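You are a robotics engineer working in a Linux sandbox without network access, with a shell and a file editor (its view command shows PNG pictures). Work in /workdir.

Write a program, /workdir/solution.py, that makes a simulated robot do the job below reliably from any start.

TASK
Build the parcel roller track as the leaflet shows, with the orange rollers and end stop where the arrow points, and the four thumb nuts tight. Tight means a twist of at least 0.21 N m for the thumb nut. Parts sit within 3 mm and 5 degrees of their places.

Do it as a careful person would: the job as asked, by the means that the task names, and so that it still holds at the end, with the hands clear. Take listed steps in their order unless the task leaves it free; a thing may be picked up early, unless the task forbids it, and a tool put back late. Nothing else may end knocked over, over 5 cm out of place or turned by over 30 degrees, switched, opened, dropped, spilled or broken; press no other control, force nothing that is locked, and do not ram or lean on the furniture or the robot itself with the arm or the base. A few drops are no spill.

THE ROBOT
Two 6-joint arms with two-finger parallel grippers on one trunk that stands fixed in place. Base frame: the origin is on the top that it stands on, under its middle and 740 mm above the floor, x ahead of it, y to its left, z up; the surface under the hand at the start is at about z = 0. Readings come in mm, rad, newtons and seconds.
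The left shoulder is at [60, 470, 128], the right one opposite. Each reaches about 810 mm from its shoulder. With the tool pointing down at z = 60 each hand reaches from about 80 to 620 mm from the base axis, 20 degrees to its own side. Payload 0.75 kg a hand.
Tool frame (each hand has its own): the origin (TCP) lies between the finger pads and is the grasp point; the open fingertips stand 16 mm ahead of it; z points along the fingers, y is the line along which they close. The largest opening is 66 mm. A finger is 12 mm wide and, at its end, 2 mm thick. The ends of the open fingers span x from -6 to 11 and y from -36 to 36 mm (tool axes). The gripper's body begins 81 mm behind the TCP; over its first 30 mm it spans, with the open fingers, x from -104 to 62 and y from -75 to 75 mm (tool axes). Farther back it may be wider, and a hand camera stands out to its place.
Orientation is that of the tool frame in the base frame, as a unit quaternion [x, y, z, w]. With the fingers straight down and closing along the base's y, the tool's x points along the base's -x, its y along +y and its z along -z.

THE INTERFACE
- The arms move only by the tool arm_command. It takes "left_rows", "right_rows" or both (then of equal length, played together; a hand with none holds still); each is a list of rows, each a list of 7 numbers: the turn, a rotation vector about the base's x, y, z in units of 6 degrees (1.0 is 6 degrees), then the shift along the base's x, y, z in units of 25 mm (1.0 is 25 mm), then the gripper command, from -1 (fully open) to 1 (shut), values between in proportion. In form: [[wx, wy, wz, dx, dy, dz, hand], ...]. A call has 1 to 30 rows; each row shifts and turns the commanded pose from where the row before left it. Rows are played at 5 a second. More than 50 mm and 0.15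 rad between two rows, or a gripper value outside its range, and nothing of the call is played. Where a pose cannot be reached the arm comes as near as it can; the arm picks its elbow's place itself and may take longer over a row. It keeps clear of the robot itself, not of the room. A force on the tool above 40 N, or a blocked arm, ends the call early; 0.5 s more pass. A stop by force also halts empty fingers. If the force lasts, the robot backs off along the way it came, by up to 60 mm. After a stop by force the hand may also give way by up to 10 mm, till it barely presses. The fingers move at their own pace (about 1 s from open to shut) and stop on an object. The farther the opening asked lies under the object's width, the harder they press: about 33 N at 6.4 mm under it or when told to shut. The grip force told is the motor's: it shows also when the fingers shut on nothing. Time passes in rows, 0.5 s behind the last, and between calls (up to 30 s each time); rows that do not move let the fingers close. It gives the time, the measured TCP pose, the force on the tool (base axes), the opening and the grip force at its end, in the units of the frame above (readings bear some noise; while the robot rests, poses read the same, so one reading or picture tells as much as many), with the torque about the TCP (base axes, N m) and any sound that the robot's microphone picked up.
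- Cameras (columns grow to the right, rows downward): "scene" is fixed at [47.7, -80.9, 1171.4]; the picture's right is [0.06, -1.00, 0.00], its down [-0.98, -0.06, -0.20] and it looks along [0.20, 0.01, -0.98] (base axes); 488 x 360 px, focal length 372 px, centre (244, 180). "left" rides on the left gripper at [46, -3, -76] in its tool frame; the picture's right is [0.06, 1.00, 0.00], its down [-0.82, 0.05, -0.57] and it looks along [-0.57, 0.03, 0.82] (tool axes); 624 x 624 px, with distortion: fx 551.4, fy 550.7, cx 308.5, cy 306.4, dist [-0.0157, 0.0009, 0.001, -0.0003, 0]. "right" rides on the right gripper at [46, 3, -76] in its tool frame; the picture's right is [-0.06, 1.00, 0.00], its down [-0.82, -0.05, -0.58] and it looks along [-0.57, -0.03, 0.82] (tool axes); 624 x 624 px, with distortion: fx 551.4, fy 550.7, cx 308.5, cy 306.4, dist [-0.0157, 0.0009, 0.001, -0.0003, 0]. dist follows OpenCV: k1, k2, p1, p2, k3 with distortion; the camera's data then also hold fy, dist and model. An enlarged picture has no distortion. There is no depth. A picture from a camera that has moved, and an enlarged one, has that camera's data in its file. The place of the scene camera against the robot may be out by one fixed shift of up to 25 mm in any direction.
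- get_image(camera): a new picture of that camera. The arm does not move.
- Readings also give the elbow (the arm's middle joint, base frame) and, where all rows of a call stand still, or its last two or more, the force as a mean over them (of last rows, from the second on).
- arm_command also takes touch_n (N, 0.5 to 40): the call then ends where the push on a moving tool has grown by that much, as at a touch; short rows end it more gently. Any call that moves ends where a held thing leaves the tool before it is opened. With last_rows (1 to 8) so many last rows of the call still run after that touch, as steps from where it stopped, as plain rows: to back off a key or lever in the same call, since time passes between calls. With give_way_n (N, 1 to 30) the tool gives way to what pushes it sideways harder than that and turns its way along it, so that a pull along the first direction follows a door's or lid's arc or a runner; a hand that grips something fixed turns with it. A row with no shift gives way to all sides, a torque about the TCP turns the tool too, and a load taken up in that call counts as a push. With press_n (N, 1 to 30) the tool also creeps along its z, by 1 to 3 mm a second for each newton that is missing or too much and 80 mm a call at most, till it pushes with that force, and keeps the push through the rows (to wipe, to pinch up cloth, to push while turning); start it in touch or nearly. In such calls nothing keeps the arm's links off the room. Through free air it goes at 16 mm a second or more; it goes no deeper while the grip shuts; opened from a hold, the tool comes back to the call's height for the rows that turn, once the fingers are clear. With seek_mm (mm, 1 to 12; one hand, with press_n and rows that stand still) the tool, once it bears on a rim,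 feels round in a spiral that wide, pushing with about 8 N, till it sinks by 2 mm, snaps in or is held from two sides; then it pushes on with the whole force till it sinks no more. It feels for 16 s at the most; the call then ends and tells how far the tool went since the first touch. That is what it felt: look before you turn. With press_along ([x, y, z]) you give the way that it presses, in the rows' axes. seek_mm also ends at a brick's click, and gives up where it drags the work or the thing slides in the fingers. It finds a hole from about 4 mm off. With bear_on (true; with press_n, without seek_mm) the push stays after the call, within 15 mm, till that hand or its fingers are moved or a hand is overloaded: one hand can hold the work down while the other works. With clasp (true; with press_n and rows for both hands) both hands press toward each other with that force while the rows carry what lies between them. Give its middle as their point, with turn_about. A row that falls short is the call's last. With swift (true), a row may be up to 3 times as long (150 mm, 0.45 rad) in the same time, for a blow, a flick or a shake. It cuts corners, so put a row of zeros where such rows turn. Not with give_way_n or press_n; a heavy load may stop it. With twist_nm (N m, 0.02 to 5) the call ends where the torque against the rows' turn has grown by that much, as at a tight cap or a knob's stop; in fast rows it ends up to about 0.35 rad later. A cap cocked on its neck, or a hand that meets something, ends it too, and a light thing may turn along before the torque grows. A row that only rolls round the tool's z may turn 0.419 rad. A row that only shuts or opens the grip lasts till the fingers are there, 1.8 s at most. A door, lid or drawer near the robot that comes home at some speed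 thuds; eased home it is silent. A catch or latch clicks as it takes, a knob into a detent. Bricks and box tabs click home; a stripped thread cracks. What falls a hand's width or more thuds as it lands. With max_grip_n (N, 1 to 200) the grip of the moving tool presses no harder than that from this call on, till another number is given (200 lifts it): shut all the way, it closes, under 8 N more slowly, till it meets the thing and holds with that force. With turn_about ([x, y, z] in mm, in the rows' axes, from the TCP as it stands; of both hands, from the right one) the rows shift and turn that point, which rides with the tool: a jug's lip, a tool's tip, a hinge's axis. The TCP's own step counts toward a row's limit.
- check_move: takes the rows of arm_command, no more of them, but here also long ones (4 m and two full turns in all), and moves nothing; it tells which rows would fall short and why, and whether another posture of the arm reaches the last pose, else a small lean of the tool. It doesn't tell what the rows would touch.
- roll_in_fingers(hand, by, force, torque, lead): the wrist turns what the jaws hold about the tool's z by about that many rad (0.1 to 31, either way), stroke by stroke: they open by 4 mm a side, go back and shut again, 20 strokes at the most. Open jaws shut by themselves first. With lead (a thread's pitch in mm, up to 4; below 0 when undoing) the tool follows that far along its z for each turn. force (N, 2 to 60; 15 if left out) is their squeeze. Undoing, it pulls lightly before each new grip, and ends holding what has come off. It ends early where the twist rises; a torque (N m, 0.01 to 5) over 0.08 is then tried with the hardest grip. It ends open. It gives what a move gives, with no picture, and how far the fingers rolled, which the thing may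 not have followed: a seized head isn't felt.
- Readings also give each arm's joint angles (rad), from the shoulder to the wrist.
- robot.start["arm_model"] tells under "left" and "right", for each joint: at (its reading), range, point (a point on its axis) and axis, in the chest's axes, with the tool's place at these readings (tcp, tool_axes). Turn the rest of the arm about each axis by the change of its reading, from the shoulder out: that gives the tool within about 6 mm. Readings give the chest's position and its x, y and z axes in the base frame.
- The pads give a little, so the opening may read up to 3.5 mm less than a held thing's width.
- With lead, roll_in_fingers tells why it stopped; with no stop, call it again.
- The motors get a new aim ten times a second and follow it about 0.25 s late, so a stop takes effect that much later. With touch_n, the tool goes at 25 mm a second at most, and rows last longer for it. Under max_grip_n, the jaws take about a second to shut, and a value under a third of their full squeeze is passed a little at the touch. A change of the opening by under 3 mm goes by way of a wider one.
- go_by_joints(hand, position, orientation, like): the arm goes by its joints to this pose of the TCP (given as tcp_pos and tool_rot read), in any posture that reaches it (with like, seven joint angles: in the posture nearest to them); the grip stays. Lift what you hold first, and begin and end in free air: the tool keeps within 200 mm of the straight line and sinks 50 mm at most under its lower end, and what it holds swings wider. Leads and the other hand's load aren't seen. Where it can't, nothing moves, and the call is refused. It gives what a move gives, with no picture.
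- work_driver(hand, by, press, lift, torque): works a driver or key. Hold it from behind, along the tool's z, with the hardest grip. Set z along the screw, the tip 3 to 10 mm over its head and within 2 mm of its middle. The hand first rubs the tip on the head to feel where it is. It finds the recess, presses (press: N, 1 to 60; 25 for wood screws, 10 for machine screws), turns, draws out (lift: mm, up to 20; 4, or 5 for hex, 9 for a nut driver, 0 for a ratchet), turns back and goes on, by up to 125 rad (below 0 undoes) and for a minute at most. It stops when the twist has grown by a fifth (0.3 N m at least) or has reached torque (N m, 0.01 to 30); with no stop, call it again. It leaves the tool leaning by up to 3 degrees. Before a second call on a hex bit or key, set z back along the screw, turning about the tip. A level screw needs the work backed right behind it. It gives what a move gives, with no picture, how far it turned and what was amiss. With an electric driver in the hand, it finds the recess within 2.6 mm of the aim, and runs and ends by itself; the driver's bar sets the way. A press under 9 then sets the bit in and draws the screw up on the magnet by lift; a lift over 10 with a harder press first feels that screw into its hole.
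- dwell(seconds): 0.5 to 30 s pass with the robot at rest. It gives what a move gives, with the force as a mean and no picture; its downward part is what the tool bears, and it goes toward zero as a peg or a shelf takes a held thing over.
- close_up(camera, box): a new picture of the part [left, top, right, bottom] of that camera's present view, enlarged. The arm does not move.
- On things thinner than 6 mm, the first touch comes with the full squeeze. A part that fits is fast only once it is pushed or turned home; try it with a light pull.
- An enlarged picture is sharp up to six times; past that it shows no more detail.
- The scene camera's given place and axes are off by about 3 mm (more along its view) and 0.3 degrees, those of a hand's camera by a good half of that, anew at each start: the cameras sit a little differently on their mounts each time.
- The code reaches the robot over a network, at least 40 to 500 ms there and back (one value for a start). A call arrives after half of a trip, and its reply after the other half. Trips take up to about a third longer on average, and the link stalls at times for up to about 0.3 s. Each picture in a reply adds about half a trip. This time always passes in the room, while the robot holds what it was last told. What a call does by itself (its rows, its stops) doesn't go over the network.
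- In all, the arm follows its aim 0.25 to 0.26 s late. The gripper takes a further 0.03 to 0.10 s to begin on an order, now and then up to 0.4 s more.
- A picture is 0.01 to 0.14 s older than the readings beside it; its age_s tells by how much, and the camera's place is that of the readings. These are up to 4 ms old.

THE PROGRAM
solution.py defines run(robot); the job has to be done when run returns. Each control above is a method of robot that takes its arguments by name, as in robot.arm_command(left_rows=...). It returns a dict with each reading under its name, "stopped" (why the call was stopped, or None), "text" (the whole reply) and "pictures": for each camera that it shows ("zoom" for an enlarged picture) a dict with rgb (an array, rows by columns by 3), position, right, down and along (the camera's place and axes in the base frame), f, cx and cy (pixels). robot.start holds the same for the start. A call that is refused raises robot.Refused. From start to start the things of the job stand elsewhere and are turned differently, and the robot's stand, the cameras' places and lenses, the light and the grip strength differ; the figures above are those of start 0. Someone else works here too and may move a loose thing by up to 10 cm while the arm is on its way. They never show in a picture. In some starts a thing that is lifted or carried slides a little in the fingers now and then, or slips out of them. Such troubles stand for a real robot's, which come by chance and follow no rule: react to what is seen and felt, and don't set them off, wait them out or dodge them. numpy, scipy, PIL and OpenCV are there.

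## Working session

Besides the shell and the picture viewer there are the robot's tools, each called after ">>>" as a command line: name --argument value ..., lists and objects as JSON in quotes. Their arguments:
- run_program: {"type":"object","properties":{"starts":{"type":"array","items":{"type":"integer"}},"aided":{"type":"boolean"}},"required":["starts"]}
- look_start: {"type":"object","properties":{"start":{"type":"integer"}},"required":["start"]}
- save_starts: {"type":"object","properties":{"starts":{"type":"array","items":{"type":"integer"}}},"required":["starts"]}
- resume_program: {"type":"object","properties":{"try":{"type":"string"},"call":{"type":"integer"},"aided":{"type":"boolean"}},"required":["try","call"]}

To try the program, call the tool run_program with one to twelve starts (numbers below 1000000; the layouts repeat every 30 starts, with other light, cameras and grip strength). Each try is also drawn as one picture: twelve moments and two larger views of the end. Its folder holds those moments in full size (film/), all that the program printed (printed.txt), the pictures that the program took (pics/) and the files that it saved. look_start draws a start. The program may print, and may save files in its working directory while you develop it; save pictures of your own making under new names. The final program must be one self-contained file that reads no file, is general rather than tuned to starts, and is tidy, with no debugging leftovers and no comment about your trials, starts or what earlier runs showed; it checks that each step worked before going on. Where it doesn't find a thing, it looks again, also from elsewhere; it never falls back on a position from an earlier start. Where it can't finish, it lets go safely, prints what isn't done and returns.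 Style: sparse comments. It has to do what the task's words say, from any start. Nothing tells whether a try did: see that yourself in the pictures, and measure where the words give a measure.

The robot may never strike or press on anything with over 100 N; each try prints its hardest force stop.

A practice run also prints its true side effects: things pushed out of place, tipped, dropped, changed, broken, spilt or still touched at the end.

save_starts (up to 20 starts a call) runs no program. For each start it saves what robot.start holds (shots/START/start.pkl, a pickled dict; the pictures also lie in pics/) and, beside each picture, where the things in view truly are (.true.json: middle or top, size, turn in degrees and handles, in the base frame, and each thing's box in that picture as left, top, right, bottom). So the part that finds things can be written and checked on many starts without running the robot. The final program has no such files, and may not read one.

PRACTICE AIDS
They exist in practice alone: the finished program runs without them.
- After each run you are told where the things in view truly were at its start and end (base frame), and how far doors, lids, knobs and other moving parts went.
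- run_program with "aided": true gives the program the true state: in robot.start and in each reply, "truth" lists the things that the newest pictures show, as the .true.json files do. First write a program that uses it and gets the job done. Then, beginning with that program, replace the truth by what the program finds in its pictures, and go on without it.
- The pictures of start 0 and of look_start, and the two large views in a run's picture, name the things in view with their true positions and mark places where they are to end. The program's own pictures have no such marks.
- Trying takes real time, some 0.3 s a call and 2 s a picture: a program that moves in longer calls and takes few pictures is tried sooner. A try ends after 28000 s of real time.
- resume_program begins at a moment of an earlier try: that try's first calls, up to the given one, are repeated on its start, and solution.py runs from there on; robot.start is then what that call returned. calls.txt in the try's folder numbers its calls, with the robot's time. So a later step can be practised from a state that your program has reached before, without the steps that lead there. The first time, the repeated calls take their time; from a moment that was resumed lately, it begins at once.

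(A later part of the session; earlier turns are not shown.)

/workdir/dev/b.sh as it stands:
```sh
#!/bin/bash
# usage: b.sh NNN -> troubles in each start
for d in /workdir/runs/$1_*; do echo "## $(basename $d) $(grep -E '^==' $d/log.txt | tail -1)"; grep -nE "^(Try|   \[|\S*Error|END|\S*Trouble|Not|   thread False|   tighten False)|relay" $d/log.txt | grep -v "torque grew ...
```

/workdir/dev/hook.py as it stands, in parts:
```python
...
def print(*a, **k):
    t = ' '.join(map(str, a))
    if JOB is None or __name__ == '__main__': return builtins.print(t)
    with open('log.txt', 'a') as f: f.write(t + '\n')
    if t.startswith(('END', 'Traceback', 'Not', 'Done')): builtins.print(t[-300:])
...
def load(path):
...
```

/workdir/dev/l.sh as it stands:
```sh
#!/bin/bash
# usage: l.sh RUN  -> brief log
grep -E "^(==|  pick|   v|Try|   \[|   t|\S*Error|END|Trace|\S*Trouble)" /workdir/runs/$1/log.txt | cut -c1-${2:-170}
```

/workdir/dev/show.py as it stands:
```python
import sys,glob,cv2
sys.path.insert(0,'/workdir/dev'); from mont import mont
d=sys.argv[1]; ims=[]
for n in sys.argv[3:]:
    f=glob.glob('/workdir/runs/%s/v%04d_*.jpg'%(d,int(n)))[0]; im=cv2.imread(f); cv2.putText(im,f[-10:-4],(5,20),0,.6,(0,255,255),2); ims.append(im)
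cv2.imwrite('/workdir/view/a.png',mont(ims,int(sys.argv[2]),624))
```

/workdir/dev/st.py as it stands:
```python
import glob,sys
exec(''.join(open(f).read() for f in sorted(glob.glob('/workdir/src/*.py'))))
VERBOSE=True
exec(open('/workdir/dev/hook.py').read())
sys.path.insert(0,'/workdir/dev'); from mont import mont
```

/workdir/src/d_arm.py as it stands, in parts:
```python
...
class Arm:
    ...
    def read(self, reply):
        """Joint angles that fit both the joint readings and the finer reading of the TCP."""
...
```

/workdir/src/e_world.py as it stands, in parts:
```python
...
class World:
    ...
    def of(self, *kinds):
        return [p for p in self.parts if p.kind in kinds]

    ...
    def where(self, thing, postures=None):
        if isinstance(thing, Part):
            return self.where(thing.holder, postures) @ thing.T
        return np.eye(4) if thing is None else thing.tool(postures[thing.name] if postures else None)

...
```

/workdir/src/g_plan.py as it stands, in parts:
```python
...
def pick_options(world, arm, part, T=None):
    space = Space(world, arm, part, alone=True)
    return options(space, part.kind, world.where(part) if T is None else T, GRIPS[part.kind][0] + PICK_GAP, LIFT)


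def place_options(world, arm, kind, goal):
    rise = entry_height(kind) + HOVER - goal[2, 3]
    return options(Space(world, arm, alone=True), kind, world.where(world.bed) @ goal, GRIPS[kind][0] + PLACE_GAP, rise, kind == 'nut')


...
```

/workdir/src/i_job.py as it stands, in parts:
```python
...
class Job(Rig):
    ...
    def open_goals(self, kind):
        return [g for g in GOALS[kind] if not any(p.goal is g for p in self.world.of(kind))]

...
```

```bash
cd /workdir; dev/b.sh 028; dev/l.sh 028_start11 | sed -n 14,60p
```

```text
## 028_start11 == rail call 559 t 740 lost ['rail', 'spacer']
220:Trying again: the track bed is not where it was
223:   [216] arm_command stopped=stopped in row 7 (right hand): the held thing left the tool | 
224:Trying again: the left arm stopped in row 7 (right hand): the held thing left the tool; the commanded pose is now the measured one
250:Trying again: a notched rail is not to be found
276:Trying again: a notched rail is not to be found
302:Trying again: a notched rail is not to be found
328:Trying again: a notched rail is not to be found
354:Trying again: a notched rail is not to be found
369:sol.Trouble: a notched rail is not to be found
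371:END call 641 t 853.9 cpu 105 MB 244
## 028_start9 == nut call 1028 t 1713 lost []
132:Trying again: the steel roller is not where it was
319:Trying again: the guide bar is not where it was
633:Trying again: the spacer does not go down
788:   thread False z 79.5 [-0.4  1.6 -2.3]
830:Trying again: no arm can bring a thumb nut to its place
833:Trying again: no arm can bring a thumb nut to its place
836:Trying again: no arm can bring a thumb nut to its place
839:Trying again: no arm can bring a thumb nut to its place
842:Trying again: no arm can bring a thumb nut to its place
845:Trying again: no arm can bring a thumb nut to its place
848:Trying again: no arm can bring a thumb nut to its place
863:sol.Trouble: no arm can bring a thumb nut to its place
865:END call 1031 t 1746.4 cpu 322 MB 246
   v44 r sh0.85 bed(292.6 -5.1 -86.26)  low:
   v16 l sh0.81 bed(291.7 -4.3 -86.07)  low:
   v18 l sh0.77 bed(291.7 -3.8 -86.20)  low:
   v20 l sh0.81 bed(291.3 -4.3 -86.28)  low:
   v22 l sh0.81 bed(291.2 -4.6 -86.33)  low:
   v24 l sh0.78 bed(291.6 -5.2 -86.29)  low:ora0.46
   v26 l sh0.84 bed(292.0 -5.4 -86.26)  low:
   v28 l sh0.72 bed(292.1 -5.4 -86.24)  low:
   v32 r sh0.71 bed(291.8 -5.4 -86.27)  low:
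   v34 r sh0.77 bed(291.8 -5.3 -86.28)  low:
   v36 r sh0.80 bed(291.8 -5.3 -86.28)  low:
   v38 r sh0.74 bed(292.7 -5.1 -86.18)  low:
   v40 r sh0.82 bed(292.4 -5.0 -86.22)  low:
   v42 r sh0.75 bed(292.3 -5.0 -86.22)  low:
   v44 r sh0.85 bed(292.4 -5.0 -86.22)  low:
   v13 s sh0.80 bed(292.4 -5.0 -86.22)  low:ora0.39 ora0.47
== rail call 45 t 88 lost ['spacer']
  pick rail left at [375. 254.] cost 3.6 tilt 10 -> [ 0. 60. 11.]
   v48 l sh0.63 bed(292.5 -4.4 -86.18) rail 237:0.78 low:
   v51 l sh0.78 bed(292.5 -4.4 -86.18) rail 289:0.95 low:
   v56 l sh0.61 bed(292.5 -4.3 -86.18) rail 359:0.55 slid[-0.74 -0.59  0.9   0.06  0.89 -0.06] sd[0.34 0.34 0.34 0.49 0.14 0.09] low:
   v64 l sh0.58 bed(292.4 -4.4 -86.20) rail 324:0.50 slid[-0.76 -0.64  0.81  0.07  0.85 -0.04] sd[0.43 0.31 0.4  0.43 0.14 0.15] low:rai0.50
   v63 r sh0.56 bed(292.4 -4.4 -86.13) rail 201:0.20 slid[-0.76 -0.63  0.81  0.07  0.85 -0.04] sd[0.38 0.31 0.4  0.43 0.14 0.12] low:rai0.20
   v75 l sh0.53 bed(292.4 -4.4 -86.17) rail 322:0.45 slid[-1.65 -0.75  1.35  0.14  1.51  0.4 ] sd[0.81 0.3  0.38 0.43 0.13 0.16] low:rai0.45
   v74 r sh0.52 bed(292.4 -4.4 -86.10) rail 204:0.23 slid[-1.65 -0.75  1.35  0.14  1.51  0.4 ] sd[0.48 0.3  0.38 0.43 0.13 0.12] low:rai0.23
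   v79 l sh0.54 bed(292.4 -4.4 -86.15) rail 316:0.46 slid[-1.72 -0.79  1.42  0.11  1.47  0.42] sd[0.44 0.3  0.38 0.41 0.13 0.16] low:rai0.46
   v78 r sh0.53 bed(292.4 -4.4 -86.09) rail 198:0.15 slid[-1.72 -0.79  1.42  0.11  1.47  0.42] sd[0.39 0.3  0.38 0.41 0.13 0.12] low:rai0.15
   v88 l sh0.84 bed(292.2 -4.4 -86.14) rail 312:0.88 slid[-0.61 -0.72  0.7  -0.05  2.08  0.07] sd[0.4  0.28 0.35 0.36 0.1  0.15] low:
   v87 r sh0.64 bed(292.3 -4.4 -86.09) rail 206:0.47 slid[-0.48 -0.65  0.56  0.03  2.03  0.06] sd[0.26 0.24 0.2  0.33 0.07 0.1 ] low:rai0.47
   v92 l sh0.86 bed(292.4 -4.4 -86.14) rail 323:0.90 slid[-0.54 -0.68  0.61 -0.03  2.07  0.04] sd[0.36 0.25 0.3  0.31 0.09 0.15] low:
   v91 r sh0.68 bed(292.5 -4.3 -86.09) rail 200:0.59 slid[-0.46 -0.65  0.51  0.01  2.05  0.04] sd[0.25 0.23 0.19 0.29 0.07 0.1 ] low:
   v101 l sh0.49 bed(292.4 -4.3 -86.14) rail 324:0.37 slid[ 0.16 -0.56 -0.21 -0.03  0.87  0.33] sd[0.8  0.26 0.33 0.35 0.12 0.16] low:rai0.37
   v100 r sh0.53 bed(292.4 -4.3 -86.10) rail 206:0.21 slid[ 0.16 -0.55 -0.22 -0.04  0.87  0.33] sd[0.44 0.25 0.33 0.35 0.13 0.12] low:rai0.21
   v106 l sh0.52 bed(292.6 -4.3 -86.14) rail 327:0.42 slid[-1.27 -0.7   1.    0.05  1.1   0.45] sd[0.44 0.27 0.37 0.36 0.14 0.16] low:rai0.42
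   v105 r sh0.51 bed(292.6 -4.2 -86.09) rail 198:0.05 slid[-1.27 -0.7   1.    0.05  1.1   0.45] sd[0.39 0.27 0.37 0.36 0.14 0.12] low:rai0.05
   v113 l sh0.54 bed(292.5 -4.3 -86.14) rail 315:0.48 slid[-1.85 -0.81  1.34  0.1   2.48  0.49] sd[0.81 0.27 0.35 0.4  0.13 0.16] low:rai0.48
   v112 r sh0.50 bed(292.5 -4.3 -86.08) rail 208:0.17 slid[-1.85 -0.81  1.34  0.1   2.48  0.49] sd[0.47 0.27 0.35 0.4  0.13 0.12] low:rai0.17
   v117 l sh0.55 bed(292.3 -4.4 -86.15) rail 317:0.47 slid[-1.95 -0.82  1.39  0.08  2.52  0.5 ] sd[0.39 0.28 0.34 0.38 0.12 0.16] low:rai0.47
   v116 r sh0.53 bed(292.4 -4.3 -86.08) rail 198:0.15 slid[-1.96 -0.81  1.39  0.08  2.52  0.5 ] sd[0.35 0.28 0.34 0.38 0.12 0.12] low:rai0.15
   v126 l sh0.81 bed(292.5 -4.3 -86.12) rail 317:0.85 slid[-0.82 -0.77  0.71 -0.12  3.2   0.04] sd[0.37 0.27 0.32 0.35 0.1  0.15] low:
   v125 r sh0.66 bed(292.5 -4.2 -86.06) rail 203:0.54 slid[-0.71 -0.72  0.6  -0.04  3.16  0.04] sd[0.24 0.23 0.19 0.33 0.07 0.1 ] low:
   v130 l sh0.82 bed(292.6 -4.2 -86.13) rail 300:0.86 slid[-0.75 -0.72  0.6  -0.12  3.19  0.02] sd[0.38 0.25 0.29 0.31 0.1  0.15] low:
   v129 r sh0.67 bed(292.5 -4.2 -86.06) rail 198:0.52 slid[-0.7  -0.69  0.57 -0.06  3.17  0.02] sd[0.25 0.22 0.18 0.3  0.07 0.1 ] low:
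   v139 l sh0.47 bed(292.3 -4.2 -86.11) rail 302:0.38 slid[-1.16 -0.62 -0.15 -0.14  3.99  0.25] sd[0.87 0.26 0.51 0.38 0.26 0.17] low:rai0.38
   v138 r sh0.61 bed(292.4 -4.2 -86.08) rail 211:0.49 slid[-0.73 -0.56 -0.65 -0.16  3.68  0.21] sd[0.31 0.24 0.22 0.37 0.12 0.12] low:rai0.49
   v152 l sh0.84 bed(292.5 -4.2 -86.11) rail 187:0.85 off[-0.03  0.79  0.07 -0.   -0.02 -0.14] low:
== rail call 152 t 191 lost ['spacer']
```

```bash
cd /workdir; sed -n 150,232p runs/028_start11/log.txt | cut -c1-190; python3 dev/show.py 028_start11 2 64 63 88 87
```

```text
      g137 z93.8 e[-1.9   0.43 -1.51] r[-0.14  0.01 -0.27] f[ 2. -1. -0.]
   v139 l sh0.47 bed(292.3 -4.2 -86.11) rail 302:0.38 slid[-1.16 -0.62 -0.15 -0.14  3.99  0.25] sd[0.87 0.26 0.51 0.38 0.26 0.17] low:rai0.38
   v138 r sh0.61 bed(292.4 -4.2 -86.08) rail 211:0.49 slid[-0.73 -0.56 -0.65 -0.16  3.68  0.21] sd[0.31 0.24 0.22 0.37 0.12 0.12] low:rai0.49
      g140 z84.4 e[-1.06  0.25  1.69] r[ 0.07 -0.06 -0.14] f[-0. -1. -0.]
      g141 z76.6 e[-0.48  1.09  0.95] r[ 0.04 -0.01 -0.1 ] f[ 0. -1. -0.]
      g142 z68.8 e[-0.08  0.56  1.37] r[0.03 0.   0.05] f[ 0. -1. -0.]
      g143 z61.0 e[-0.03  0.23  0.87] r[ 0.08 -0.06  0.04] f[ 1. -1. -0.]
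      g144 z53.2 e[ 0.24 -0.4   0.89] r[0.01 0.06 0.07] f[ 0. -1.  0.]
      g145 z45.4 e[-0.01  0.34  1.  ] r[-0.01 -0.05 -0.02] f[ 1. -1.  0.]
      g146 z37.6 e[-0.69  0.78  1.8 ] r[-0.11 -0.09 -0.1 ] f[ 1. -1. -0.]
      g147 z34.9 e[-0.13  0.04  1.01] r[-0.04  0.01 -0.09] f[-2.  5. -1.]
      g148 z34.3 e[-0.1   0.03 -0.82] r[ 0.05  0.12 -0.01] f[-2.  5.  2.]
      g150 z118.0 e[ 0.81 -1.05  4.5 ] r[-0.3  -0.04 -0.07] f[ 0. -0. -2.]
   v152 l sh0.84 bed(292.5 -4.2 -86.11) rail 187:0.85 off[-0.03  0.79  0.07 -0.   -0.02 -0.14] low:
== rail call 152 t 191 lost ['spacer']
  pick rail right at [ 379. -215.] cost 2.7 tilt 0 -> [  0. -60.  11.]
      g155 z79.0 e[0.04 0.52 2.49] r[ 0.19 -0.17 -0.47] f[2. 1. 2.]
   v156 r sh0.71 bed(292.4 -4.2 -86.11) rail 286:0.73 low:bed0.09
      g158 z54.0 e[-0.49  1.47 -0.7 ] r[ 0.06 -0.27  0.15] f[1. 1. 2.]
   v159 r sh0.75 bed(292.4 -4.0 -86.10) rail 324:0.80 low:
      g160 z28.0 e[-0.44 -0.33 -0.55] r[-0.22  0.24  0.17] f[0. 0. 2.]
      g161 z22.0 e[0.54 0.29 0.73] r[-0.19  0.19 -0.11] f[1. 0. 2.]
      g163 z85.8 e[-0.55 -1.21 -3.69] r[-0.15  0.06 -0.1 ] f[ 0. -0. -4.]
   v164 r sh0.84 bed(292.4 -3.9 -86.11) rail 308:0.86 slid[-0.14 -0.32  1.15 -0.02 -0.08  0.23] sd[0.29 0.28 0.33 0.43 0.18 0.11] low:
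      g168 z115.0 e[0.75 0.09 0.42] r[ 0.04  0.03 -0.12] f[-1. -1. -1.]
      g171 z108.0 e[-0.51  1.43  0.21] r[ 0.2  -0.01 -0.02] f[0. 1. 0.]
      g172 z108.0 e[ 0.08 -0.29 -0.1 ] r[-0.24 -0.17  0.  ] f[ 2.  5. -2.]
   v174 r sh0.80 bed(292.6 -3.8 -86.14) rail 308:0.83 slid[-0.11 -0.33  1.07 -0.01 -0.13  0.21] sd[0.58 0.29 0.4  0.37 0.18 0.14] low:
   v173 l sh0.67 bed(292.7 -3.8 -86.19) rail 211:0.78 slid[-0.04 -0.36  1.02 -0.   -0.16  0.21] sd[0.31 0.26 0.23 0.32 0.09 0.1 ] low:
      g175 z104.6 e[0.51 0.66 0.31] r[0.14 0.06 0.13] f[0. 1. 0.]
      g176 z101.6 e[ 0.72 -0.    0.26] r[ 0.1  -0.    0.08] f[1. 1. 0.]
      g177 z101.6 e[ 0.41 -0.93 -1.43] r[-0.19 -0.19  0.03] f[-1. -2. -3.]
      g178 z101.6 e[ 0.49 -0.38 -0.16] r[-0.12 -0.21  0.04] f[-2. -4. -3.]
      g179 z101.6 e[-0.42  0.31  0.62] r[ 0.1   0.09 -0.02] f[-0. -3. -4.]
      g180 z92.1 e[ 0.45  0.66 -0.75] r[-0.15  0.11 -0.03] f[ 0. -1.  1.]
   v182 r sh0.80 bed(292.5 -3.6 -86.19) rail 308:0.84 slid[-0.12 -0.38  1.04 -0.02  0.09  0.15] sd[0.52 0.27 0.37 0.35 0.18 0.15] low:
   v181 l sh0.68 bed(292.6 -3.7 -86.21) rail 202:0.76 slid[-0.07 -0.42  1.   -0.06  0.07  0.14] sd[0.3  0.24 0.22 0.32 0.09 0.1 ] low:
      g183 z83.6 e[0.58 0.49 0.34] r[-0.14 -0.1  -0.09] f[0. 0. 7.]
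      g184 z75.4 e[0.46 0.41 8.39] r[ 0.45 -0.31 -0.09] f[-2. -4. 16.]
      g185 z88.0 e[ 0.48  0.07 -1.28] r[-0.01 -0.16 -0.09] f[ 0. -5. -2.]
   v187 r sh0.80 bed(292.6 -3.7 -86.20) rail 310:0.83 slid[-0.21 -0.42  1.11 -0.08  0.53  0.15] sd[0.37 0.24 0.35 0.35 0.18 0.1 ] low:
   v186 l sh0.69 bed(292.7 -3.7 -86.21) rail 208:0.76 slid[-0.18 -0.44  1.09 -0.14  0.53  0.15] sd[0.25 0.23 0.22 0.31 0.09 0.08] low:
      g188 z86.9 e[ 0.35  0.09 -2.41] r[-0.07 -0.08  0.01] f[ 3.  6. -2.]
      g189 z86.9 e[ 0.43 -0.87  0.96] r[ 0.07 -0.1   0.  ] f[ 2.  4. -3.]
      g190 z86.9 e[ 0.46 -0.64 -0.44] r[-0.26  0.02 -0.02] f[-2. -5. -2.]
      g191 z86.9 e[ 0.46 -0.64 -0.53] r[-0.27  0.02 -0.02] f[ 3.  5. -2.]
      g192 z79.1 e[-0.44 -0.08  1.  ] r[-0.02 -0.1   0.  ] f[ 0. -0.  1.]
      g193 z71.7 e[-0.36 -0.6   3.88] r[ 0.01 -0.12 -0.02] f[-1. -2.  7.]
      g194 z64.3 e[-0.34 -0.45 10.84] r[ 0.41 -0.26 -0.03] f[-3. -6. 17.]
      g195 z79.3 e[ 0.56 -0.52 -3.88] r[ 0.17 -0.18 -0.03] f[-0. -3. -6.]
   v197 r sh0.73 bed(292.6 -3.7 -86.21) rail 310:0.75 slid[-0.69 -0.44  0.81 -0.18  4.19  0.07] sd[0.38 0.24 0.38 0.35 0.2  0.09] low:
   v196 l sh0.68 bed(292.7 -3.8 -86.22) rail 240:0.81 slid[-0.75 -0.47  0.98 -0.25  4.31  0.08] sd[0.24 0.22 0.22 0.31 0.1  0.08] low:bed0.44
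      g198 z78.5 e[ 0.73 -0.3  -3.27] r[-0.39 -0.22 -0.1 ] f[ 3.  9. -4.]
      g199 z78.5 e[ 0.82 -0.34 -3.16] r[-0.28 -0.   -0.07] f[ 5. 11. -7.]
      g200 z78.5 e[ 0.75 -0.46 -2.94] r[-0.24  0.02 -0.09] f[  2.   4. -10.]
      g201 z78.5 e[ 0.73 -0.22 -2.64] r[-0.15  0.16 -0.04] f[  2.   4. -11.]
      g202 z67.8 e[ 1.28 -0.63  7.59] r[ 0.33 -0.03 -0.06] f[-0. -4. 12.]
      g203 z79.5 e[ 0.84 -0.51 -2.6 ] r[ 0.16  0.01 -0.15] f[  2.   6. -16.]
   acquire rail True [232.  -9.  56.]
   v205 r sh0.80 bed(292.7 -3.7 -86.21) rail 342:0.83 slid[-1.4  -0.51  0.52 -0.41  8.63  0.11] sd[0.26 0.23 0.24 0.34 0.09 0.08] low:
   v204 l sh0.71 bed(292.8 -3.7 -86.22) rail 238:0.83 slid[-1.4  -0.53  0.54 -0.48  8.63  0.11] sd[0.21 0.22 0.2  0.29 0.07 0.07] low:bed0.48
      g206 z79.1 e[ 0.39 -0.34 -2.33] r[-0.36 -0.14 -0.04] f[ 3. 10. -7.]
      g207 z79.1 e[ 0.44 -0.38 -2.13] r[-0.21  0.09  0.02] f[ 2.  8. -8.]
      g208 z79.1 e[ 0.5  -0.35 -1.94] r[-0.15  0.16 -0.02] f[ 3.  7. -8.]
      g209 z79.1 e[ 0.51 -0.06 -1.45] r[-0.07  0.12 -0.01] f[ 5.  9. -8.]
      g210 z70.7 e[0.15 0.56 5.5 ] r[ 0.42 -0.13 -0.05] f[ 1. -2. 10.]
      g211 z63.7 e[ 0.14  0.44 12.25] r[ 0.87 -0.32 -0.16] f[-1. -7. 16.]
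      g212 z80.1 e[-0.46 -2.1  -8.62] r[-0.71  0.15  0.23] f[  1.   2. -19.]
   v214 r sh0.64 bed(292.8 -3.7 -86.22) rail 347:0.76 slid[-1.82 -0.52 -0.14 -0.5  11.99  0.32] sd[0.39 0.33 0.35 0.35 0.13 0.09] low:bed0.00
   v213 l sh0.54 bed(292.7 -3.7 -86.22) rail 238:0.84 slid[-1.87 -0.55 -0.02 -0.57 12.05  0.33] sd[0.27 0.27 0.23 0.3  0.08 0.08] low:bed0.38 rai0.11
Trying again: the track bed is not where it was
      g215 z125.0 e[ -1.98  -6.08 -30.68] r[-3.87  1.41  0.77] f[  3.   7. -19.]
== rail call 215 t 261 lost ['spacer']
   [216] arm_command stopped=stopped in row 7 (right hand): the held thing left the tool | 
Trying again: the left arm stopped in row 7 (right hand): the held thing left the tool; the commanded pose is now the measured one
== rail call 217 t 264 lost ['rail', 'spacer']
   v234 r sh0.67 bed(286.2 -9.3 -83.72)  low:
   v237 r sh0.65 bed(286.1 -9.1 -83.72)  low:
   v249 s sh0.85 bed(286.2 -9.2 -83.72)  low:ora0.36 ora0.50
   v252 l sh0.60 bed(286.2 -9.2 -83.72)  low:
   v256 r sh0.50 bed(286.2 -9.2 -83.73)  low:rai0.25
   v259 r sh0.49 bed(286.2 -9.2 -83.73)  low:
   v262 r sh0.82 bed(286.1 -9.2 -83.73)  low:
```

View /workdir/view/a.png

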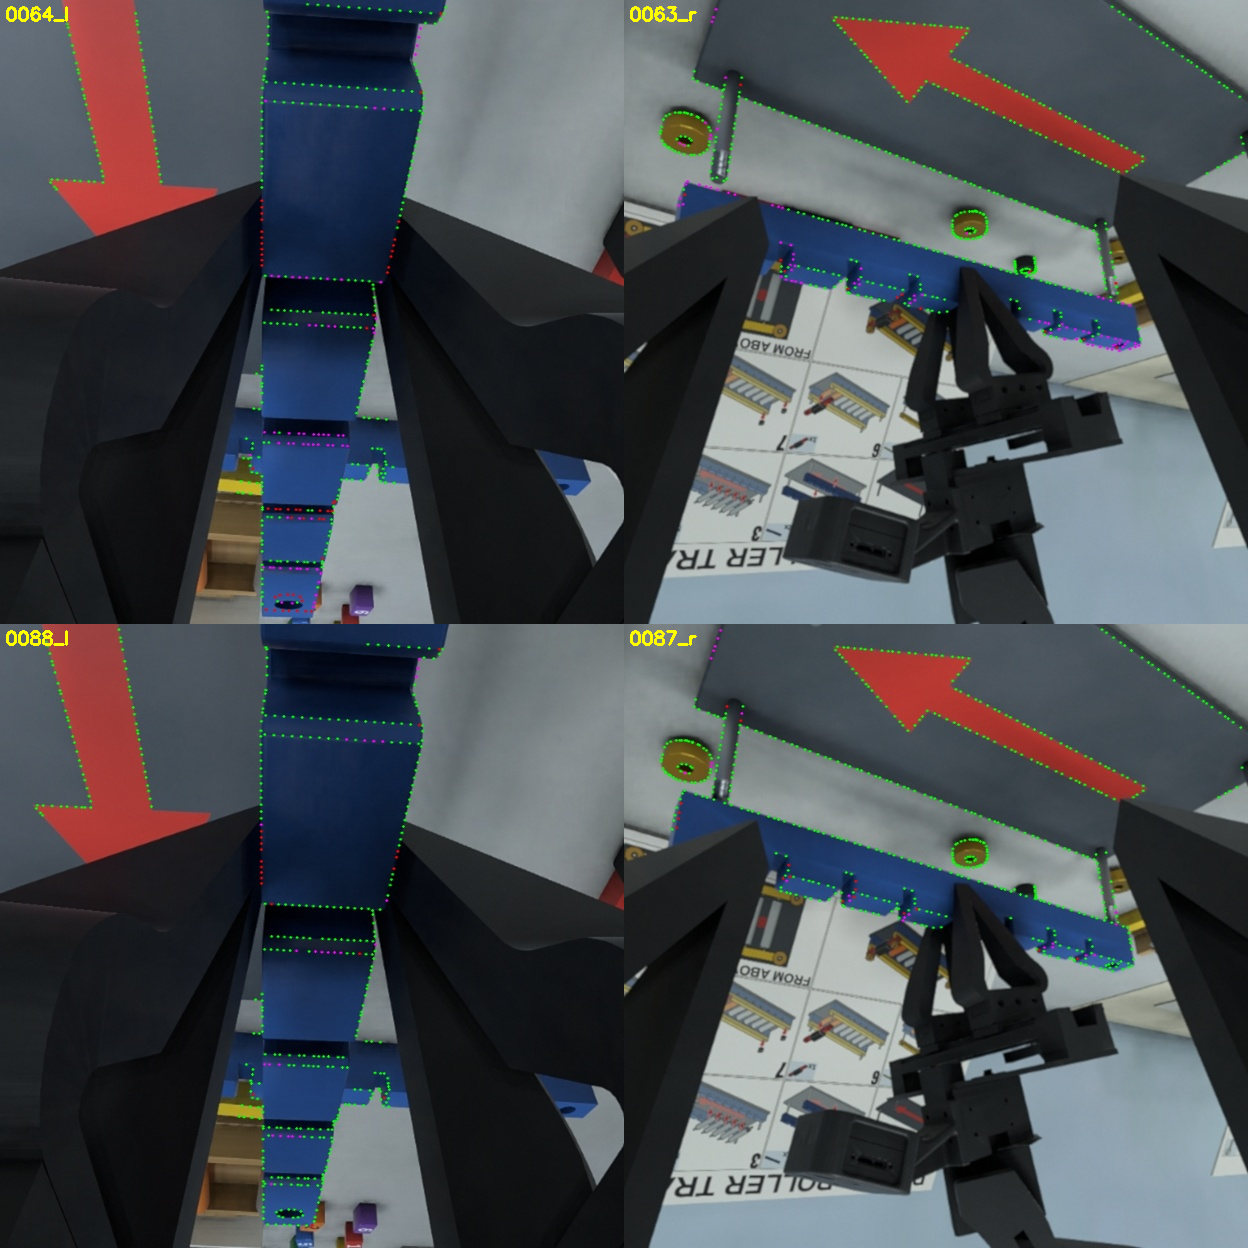

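```bash
cd /workdir; sed -n 575,660p runs/028_start9/log.txt | cut -c1-170; sed -n 826,834p runs/028_start9/log.txt | cut -c1-170
```

```text
   v621 l sh0.70 bed(305.4 9.7 -87.99) spacer 59:0.65 slid[ 0.49 -0.57  1.95  0.04 -0.7  -0.21] sd[0.65 0.24 0.78 0.71 1.26 0.2 ] low:bed0.11
   v620 r sh0.78 bed(305.4 9.7 -88.00) spacer 18:0.30 slid[ 0.5  -0.57  1.96  0.04 -0.7  -0.21] sd[0.64 0.24 0.78 0.71 1.26 0.19] low:
      g622 z83.6 e[-0.55 -0.4   0.98] r[ 0.11  0.15 -0.02] f[ 0. -1.  2.]
      g623 z77.6 e[-0.35 -0.52  3.84] r[ 0.04 -0.   -0.08] f[-3.  3. 14.]
      g624 z74.9 e[-0.4  -0.68  6.51] r[-0.23 -0.24 -0.01] f[-4.  4. 16.]
      g625 z85.6 e[-0.32 -0.09 -1.29] r[ 0.12 -0.01  0.01] f[-2. -0. -3.]
   v627 l sh0.71 bed(305.4 9.7 -88.00) spacer 60:0.72 slid[ 0.58 -0.6   1.94  0.   -0.87 -0.21] sd[0.64 0.22 0.79 0.71 1.08 0.19] low:bed0.15
   v626 r sh0.75 bed(305.4 9.7 -88.00) spacer 18:0.07 slid[ 0.58 -0.6   1.94  0.   -0.87 -0.21] sd[0.64 0.23 0.79 0.71 1.08 0.19] low:
      g628 z84.6 e[-0.47 -0.38  0.34] r[-0.04 -0.01  0.3 ] f[ 4. -3. -1.]
      g629 z84.6 e[-0.53 -0.44  0.47] r[-0.01 -0.02  0.09] f[-3.  2.  1.]
      g630 z84.6 e[-0.55 -0.23 -0.96] r[ 0.14  0.04 -0.32] f[-3.  2. -0.]
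      g631 z84.6 e[-0.5  -0.46 -0.2 ] r[-0.02  0.04 -0.23] f[ 2. -2. -1.]
      g632 z81.1 e[-1.23 -0.68  0.49] r[-0.01  0.04 -0.01] f[-2. -0.  4.]
      g633 z77.6 e[-1.27 -0.64  3.87] r[-0.23  0.01 -0.22] f[-3.  3. 14.]
      g634 z74.9 e[-1.17 -0.86  6.6 ] r[-0.28 -0.01 -0.04] f[-6.  5. 17.]
      g635 z85.7 e[-0.23 -0.59 -0.07] r[-0.02 -0.12 -0.09] f[-0. -1. -3.]
   v637 l sh0.69 bed(305.4 9.8 -88.01) spacer 60:0.66 slid[ 0.61 -0.59  1.91 -0.01 -0.99 -0.21] sd[0.66 0.22 0.82 0.72 1.04 0.19] low:bed0.10
   v636 r sh0.72 bed(305.4 9.8 -88.01) spacer 18:0.14 slid[ 0.61 -0.59  1.92 -0.01 -0.99 -0.21] sd[0.66 0.23 0.82 0.72 1.04 0.19] low:
      g638 z84.7 e[-0.47 -0.66  1.78] r[-0.16 -0.12  0.01] f[-0. -1.  2.]
      g639 z84.7 e[-0.56 -0.5   0.32] r[-0.07 -0.05 -0.26] f[-2.  1.  1.]
      g640 z84.7 e[-0.45 -0.49  0.1 ] r[-0.04 -0.03 -0.11] f[-3.  1.  1.]
      g641 z84.7 e[-0.47 -0.48  0.12] r[-0.02 -0.01 -0.11] f[-3.  2. -2.]
      g642 z81.3 e[ 0.18 -0.85  0.59] r[-0.13 -0.19  0.08] f[ 0. -1.  0.]
      g643 z77.6 e[ 0.18 -1.17  4.06] r[-0.42 -0.33 -0.04] f[-1.  2. 13.]
      g644 z74.9 e[ 0.14 -1.14  6.6 ] r[-0.62 -0.56 -0.  ] f[-2.  3. 16.]
      g645 z85.7 e[-0.39 -0.5  -0.58] r[-0.01  0.07  0.03] f[-4.  3. -1.]
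   v647 l sh0.71 bed(305.4 9.8 -88.01) spacer 59:0.79 slid[ 0.52 -0.6   1.91 -0.07 -0.99 -0.21] sd[0.65 0.22 0.81 0.72 1.03 0.19] low:bed0.24
   v646 r sh0.74 bed(305.4 9.8 -88.01) spacer 18:0.12 slid[ 0.52 -0.6   1.91 -0.07 -0.99 -0.21] sd[0.65 0.23 0.81 0.72 1.03 0.19] low:
      g648 z84.7 e[-0.31 -0.35  0.62] r[0.05 0.16 0.11] f[ 0. -1. -2.]
      g649 z81.6 e[-1.02 -0.38  0.  ] r[0.06 0.1  0.05] f[-2.  1.  2.]
      g650 z77.6 e[-0.94 -0.53  3.69] r[-0.04  0.06 -0.11] f[-3.  5. 15.]
      g651 z74.9 e[-1.05 -0.67  6.35] r[-0.21 -0.04 -0.06] f[-6.  6. 18.]
      g652 z85.5 e[-0.12 -0.37 -0.37] r[-0.   -0.03  0.23] f[-1. -1. -3.]
   v654 l sh0.68 bed(305.4 9.8 -88.01) spacer 59:0.68 slid[ 0.52 -0.6   1.97 -0.09 -0.75 -0.21] sd[0.66 0.22 0.81 0.72 1.03 0.19] low:bed0.17
   v653 r sh0.74 bed(305.4 9.8 -88.01) spacer 18:0.32 slid[ 0.52 -0.6   1.97 -0.09 -0.75 -0.21] sd[0.66 0.23 0.81 0.72 1.03 0.19] low:
      g655 z84.4 e[-0.31 -0.66  1.2 ] r[-0.08 -0.21 -0.13] f[ 1. -2. -1.]
      g656 z84.4 e[-0.32 -0.64  0.94] r[-0.13 -0.23 -0.13] f[-2.  0.  2.]
      g657 z84.4 e[-0.39 -0.32 -1.15] r[ 0.17  0.05 -0.12] f[-4.  3. -1.]
      g658 z84.4 e[-0.35 -0.26 -1.23] r[0.1  0.16 0.01] f[ 2. -2. -2.]
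      g659 z77.5 e[-0.71 -1.47  3.87] r[-0.19  0.02 -0.1 ] f[-2.  2. 14.]
      g660 z74.8 e[-0.64 -1.61  6.55] r[-0.32 -0.08 -0.07] f[-7.  4. 16.]
      g661 z85.6 e[-0.39 -0.48 -1.04] r[ 0.08 -0.04  0.18] f[-1.  0. -3.]
   v663 l sh0.66 bed(305.4 9.8 -88.02) spacer 59:0.80 slid[ 0.49 -0.59  2.04 -0.14 -0.59 -0.21] sd[0.65 0.22 0.81 0.72 1.02 0.19] low:bed0.12
   v662 r sh0.76 bed(305.4 9.8 -88.02) spacer 18:0.14 slid[ 0.49 -0.59  2.04 -0.14 -0.59 -0.21] sd[0.65 0.23 0.81 0.72 1.02 0.19] low:
      g664 z84.5 e[-0.54 -0.81  0.26] r[ 0.06 -0.06 -0.08] f[ 2. -2.  0.]
      g665 z84.5 e[-0.33 -0.67 -0.72] r[-0.07 -0.16 -0.23] f[ 1. -1. -1.]
      g666 z84.5 e[-0.36 -0.51  0.6 ] r[0.09 0.04 0.  ] f[-0.  1. -2.]
      g667 z84.5 e[-0.47 -0.84  0.08] r[ 0.02 -0.1  -0.11] f[-1. -1. -0.]
      g668 z81.1 e[ 0.11 -0.14  0.48] r[-0.1  -0.18 -0.07] f[ 1. -2.  2.]
      g669 z77.5 e[ 0.23 -0.31  3.75] r[-0.2  -0.26 -0.03] f[-2.  3. 14.]
      g670 z74.8 e[ 0.19 -0.48  6.5 ] r[-0.4  -0.36  0.09] f[-5.  6. 17.]
      g671 z85.5 e[-0.52 -1.13 -0.44] r[-0.02  0.   -0.19] f[-1. -0. -2.]
   v673 l sh0.72 bed(305.4 9.8 -88.02) spacer 59:0.65 slid[ 0.38 -0.61  2.11 -0.15 -0.62 -0.21] sd[0.67 0.22 0.82 0.73 1.06 0.19] low:bed0.14
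   v672 r sh0.76 bed(305.4 9.8 -88.02) spacer 18:0.16 slid[ 0.38 -0.61  2.11 -0.15 -0.62 -0.21] sd[0.68 0.23 0.82 0.73 1.06 0.19] low:
      g674 z84.4 e[-0.68 -0.78  1.4 ] r[-0.03 -0.05  0.19] f[ 1. -2. -0.]
      g675 z84.4 e[-0.65 -0.65 -0.64] r[-0.06 -0.15  0.06] f[-0.  0.  1.]
      g676 z84.4 e[-0.74 -0.81 -0.03] r[ 0.17  0.15 -0.12] f[-2.  3. -1.]
      g677 z84.4 e[-0.63 -0.96 -0.79] r[ 0.02  0.05 -0.45] f[ 2. -4. -1.]
Trying again: the spacer does not go down
      g678 z125.0 e[ 0.38  0.59 -1.07] r[ 0.15 -0.06  0.12] f[ 1. -1. -3.]
== spacer call 678 t 990 lost []
      g680 z111.8 e[-0.36 -0.1  -0.4 ] r[-0.1  -0.1   0.04] f[ 1. -0.  1.]
      g681 z104.8 e[ 0.17 -0.39  0.12] r[-0.14 -0.13  0.19] f[ 1. -1.  3.]
   v683 l sh0.71 bed(305.4 9.5 -88.01) spacer 59:0.85 slid[ 0.17 -0.59  2.33 -0.23 -0.48 -0.21] sd[0.66 0.24 0.74 0.71 1.04 0.19] low:bed0.22
   v682 r sh0.79 bed(305.4 9.8 -88.03) spacer 49:0.46 slid[ 0.33 -0.58  2.15 -0.23 -0.5  -0.21] sd[0.28 0.2  0.24 0.7  1.01 0.19] low:spa0.46
      g684 z101.3 e[-0.32 -0.71  3.07] r[-0.01 -0.09 -0.15] f[ 0. -0.  1.]
      g685 z101.3 e[ 0.39  0.   -1.33] r[ 0.03  0.1  -0.24] f[ 0. -1.  0.]
      g686 z98.3 e[0.34 0.2  1.34] r[ 0.15  0.01 -0.25] f[ 2. -2.  1.]
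      g687 z88.8 e[ 1.12 -1.45  7.55] r[-0.77 -0.83 -0.01] f[-2.  3. 17.]
   v689 l sh0.73 bed(305.4 9.8 -88.03) spacer 59:0.73 slid[ 0.1  -0.61  2.36 -0.31 -0.2  -0.21] sd[0.63 0.21 0.75 0.72 1.15 0.19] low:bed0.16
   v688 r sh0.78 bed(305.4 9.8 -88.04) spacer 40:0.53 slid[ 0.23 -0.59  2.2  -0.33 -0.18 -0.21] sd[0.29 0.19 0.25 0.71 1.12 0.19] low:
      g690 z107.5 e[-0.46  0.44 -1.14] r[ 0.16 -0.15  0.39] f[ 1. -1. -2.]
      g691 z104.7 e[ 0.49 -0.53  1.13] r[-0.09 -0.41  0.04] f[-1.  2. -0.]
   v693 l sh0.71 bed(305.4 9.6 -88.01) spacer 58:0.67 slid[ 0.22 -0.59  2.25 -0.35 -0.11 -0.21] sd[0.6  0.24 0.64 0.69 1.05 0.19] low:bed0.20
   v692 r sh0.78 bed(305.4 9.8 -88.03) spacer 58:0.50 slid[ 0.17 -0.58  2.33 -0.35 -0.05 -0.21] sd[0.27 0.2  0.22 0.68 0.95 0.19] low:
      g694 z101.1 e[-0.96 -0.77 -0.91] r[ 0.05  0.02 -0.41] f[ 0. -0.  1.]
      g695 z101.1 e[-1.07 -0.75 -0.4 ] r[ 0.09  0.34 -0.24] f[-0. -1. -1.]
      g696 z101.1 e[ 0.05 -1.45  1.01] r[-0.19 -0.06  0.06] f[ 3. -3.  0.]
      g697 z98.1 e[-0.34  0.09 -0.98] r[ 0.17 -0.05 -0.13] f[-0. -0.  2.]
      g698 z88.6 e[-0.49 -0.16  0.18] r[0.04 0.09 0.02] f[ 0. -0.  1.]
   v700 l sh0.68 bed(305.4 9.8 -88.05) spacer 59:0.74 slid[ 0.12 -0.6   2.4  -0.38 -0.2  -0.21] sd[0.65 0.24 0.77 0.7  1.18 0.19] low:bed0.08
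   v699 r sh0.73 bed(305.4 9.9 -88.05) spacer 24:0.50 slid[ 0.19 -0.6   2.32 -0.38 -0.16 -0.21] sd[0.29 0.24 0.26 0.7  1.14 0.19] low:
      g701 z82.7 e[-0.92 -0.73 -0.02] r[ 0.23  0.11 -0.16] f[ 1. -0.  2.]
      g702 z77.2 e[-0.69 -0.62  0.16] r[ 0.13 -0.08 -0.14] f[ 0. -0.  2.]
      g703 z74.5 e[-0.72 -0.53  0.43] r[ 0.21 -0.04 -0.14] f[ 0. -0.  2.]
      g705 z112.3 e[ 0.56  0.25 -0.5 ] r[0.29 0.1  0.06] f[ 0.  0. -2.]
      g1008 z116.5 e[ 0.44  0.38 -1.62] r[ 0.33  0.24 -0.  ] f[ 0.  0. -3.]
   v1010 l sh0.65 bed(305.1 8.7 -88.17) nut 80:0.77 off[-0.03 -0.06  0.06  0.04 -0.01 -2.29] low:
== nut call 1010 t 1525 lost []
   v1013 l sh0.60 bed(305.1 8.7 -88.17)  low:
Trying again: no arm can bring a thumb nut to its place
== nut call 1013 t 1557 lost []
   v1016 l sh0.60 bed(305.1 8.6 -88.17)  low:
Trying again: no arm can bring a thumb nut to its place
== nut call 1016 t 1589 lost []
```

```bash
cd /workdir; cat > dev/t22.py <<'E'
exec(open('/workdir/dev/st.py').read())
J,n=load(glob.glob('/workdir/runs/028_start9/state_*_end.pkl')[0]); w=J.world
print([T[:3,3] for T in w.leaflets])
for p in w.of('nut'):
    print(w.where(p)[:3,3], p.goal is not None)
    if p.goal is None:
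        for arm in J.arms:
            print(arm.name, pick_options(w,arm,p)[0], [place_options(w,arm,'nut',g)[0][0] for g in J.open_goals('nut')])
E
python3 dev/t22.py; ls runs/028_start9/v10*; python3 dev/show.py 028_start9 2 13 1027
```

```text
[array([ 538.94, -811.85,    0.  ]), array([538.94, -21.85,   0.  ]), array([538.94, 768.15,   0.  ])]
[240.76 148.68  68.85] True
[ 249.85 -134.94   69.2 ] True
[ 369.14 -131.21   69.18] True
[589.96 256.75  -0.  ] False
left [ inf 2.17  inf 1.61 1.88  inf 1.58  inf  inf] [np.float64(1.5046412888628764)]
right [inf inf inf inf inf inf inf inf inf] [np.float64(inf)]
runs/028_start9/v1010_l.jpg
runs/028_start9/v1013_l.jpg
runs/028_start9/v1016_l.jpg
runs/028_start9/v1019_l.jpg
runs/028_start9/v1022_l.jpg
runs/028_start9/v1025_l.jpg
runs/028_start9/v1028_l.jpg
runs/028_start9/v1031_l.jpgTraceback (most recent call last):
  File "/workdir/dev/show.py", line 5, in <module>
    f=glob.glob('/workdir/runs/%s/v%04d_*.jpg'%(d,int(n)))[0]; im=cv2.imread(f); cv2.putText(im,f[-10:-4],(5,20),0,.6,(0,255,255),2); ims.append(im)
      ~~~~~~~~~~~~~~~~~~~~~~~~~~~~~~~~~~~~~~~~~~~~~~~~~~~~^^^
IndexError: list index out of range
```

```bash
cd /workdir; sed -n 560,576p runs/028_start9/log.txt | cut -c1-170; python3 dev/show.py 028_start9 2 615 614 621 620
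```

```text
      g602 z37.2 e[ 0.53  0.08 -0.3 ] r[ 0.01 -0.05  0.16] f[ 0. -1.  1.]
   v603 l sh0.55 bed(305.3 9.3 -87.94) spacer 69:0.79 low:
      g604 z37.2 e[-0.62 -0.53  1.1 ] r[-0.08  0.04  0.11] f[ 1. -3. -2.]
      g605 z25.7 e[-0.17  0.65 -1.12] r[-0.01 -0.06 -0.33] f[-1. -1.  1.]
      g606 z19.7 e[-0.25  0.37 -1.18] r[ 0.2  -0.01 -0.09] f[1. 2. 1.]
      g608 z83.3 e[ 1.66 -0.37  0.49] r[-0.22 -0.17  0.19] f[-1. -2. -2.]
   v609 l sh0.58 bed(305.3 9.2 -87.94) spacer 55:0.89 slid[ 0.39 -0.51  1.98  0.05 -0.37 -0.21] sd[0.87 0.75 0.8  0.68 0.96 0.23] low:
      g611 z111.9 e[-0.97 -1.33 -1.51] r[ 0.18  0.24 -0.1 ] f[-0. -0.  2.]
      g613 z104.9 e[-0.66 -1.15  0.48] r[0.06 0.04 0.19] f[ 0. -1.  2.]
   v615 l sh0.70 bed(305.4 9.5 -88.02) spacer 58:0.73 slid[ 0.33 -0.54  2.06  0.06 -0.46 -0.21] sd[0.67 0.24 0.75 0.68 1.05 0.19] low:bed0.20
   v614 r sh0.80 bed(305.4 9.7 -88.03) spacer 50:0.59 slid[ 0.47 -0.53  1.91  0.06 -0.49 -0.21] sd[0.29 0.2  0.24 0.67 1.01 0.19] low:
      g616 z101.5 e[ 0.16 -0.29  0.96] r[-0.14 -0.19 -0.27] f[ 2. -3.  1.]
      g617 z98.5 e[-0.63  0.93 -1.37] r[ 0.02 -0.04  0.12] f[-1.  1.  0.]
      g618 z98.5 e[-0.27  0.28 -0.95] r[0.32 0.31 0.12] f[-0.  1.  0.]
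      g619 z89.0 e[-0.5  -0.42  0.73] r[0.12 0.17 0.11] f[-2.  1.  3.]
   v621 l sh0.70 bed(305.4 9.7 -87.99) spacer 59:0.65 slid[ 0.49 -0.57  1.95  0.04 -0.7  -0.21] sd[0.65 0.24 0.78 0.71 1.26 0.2 ] low:bed0.11
   v620 r sh0.78 bed(305.4 9.7 -88.00) spacer 18:0.30 slid[ 0.5  -0.57  1.96  0.04 -0.7  -0.21] sd[0.64 0.24 0.78 0.71 1.26 0.19] low:
```

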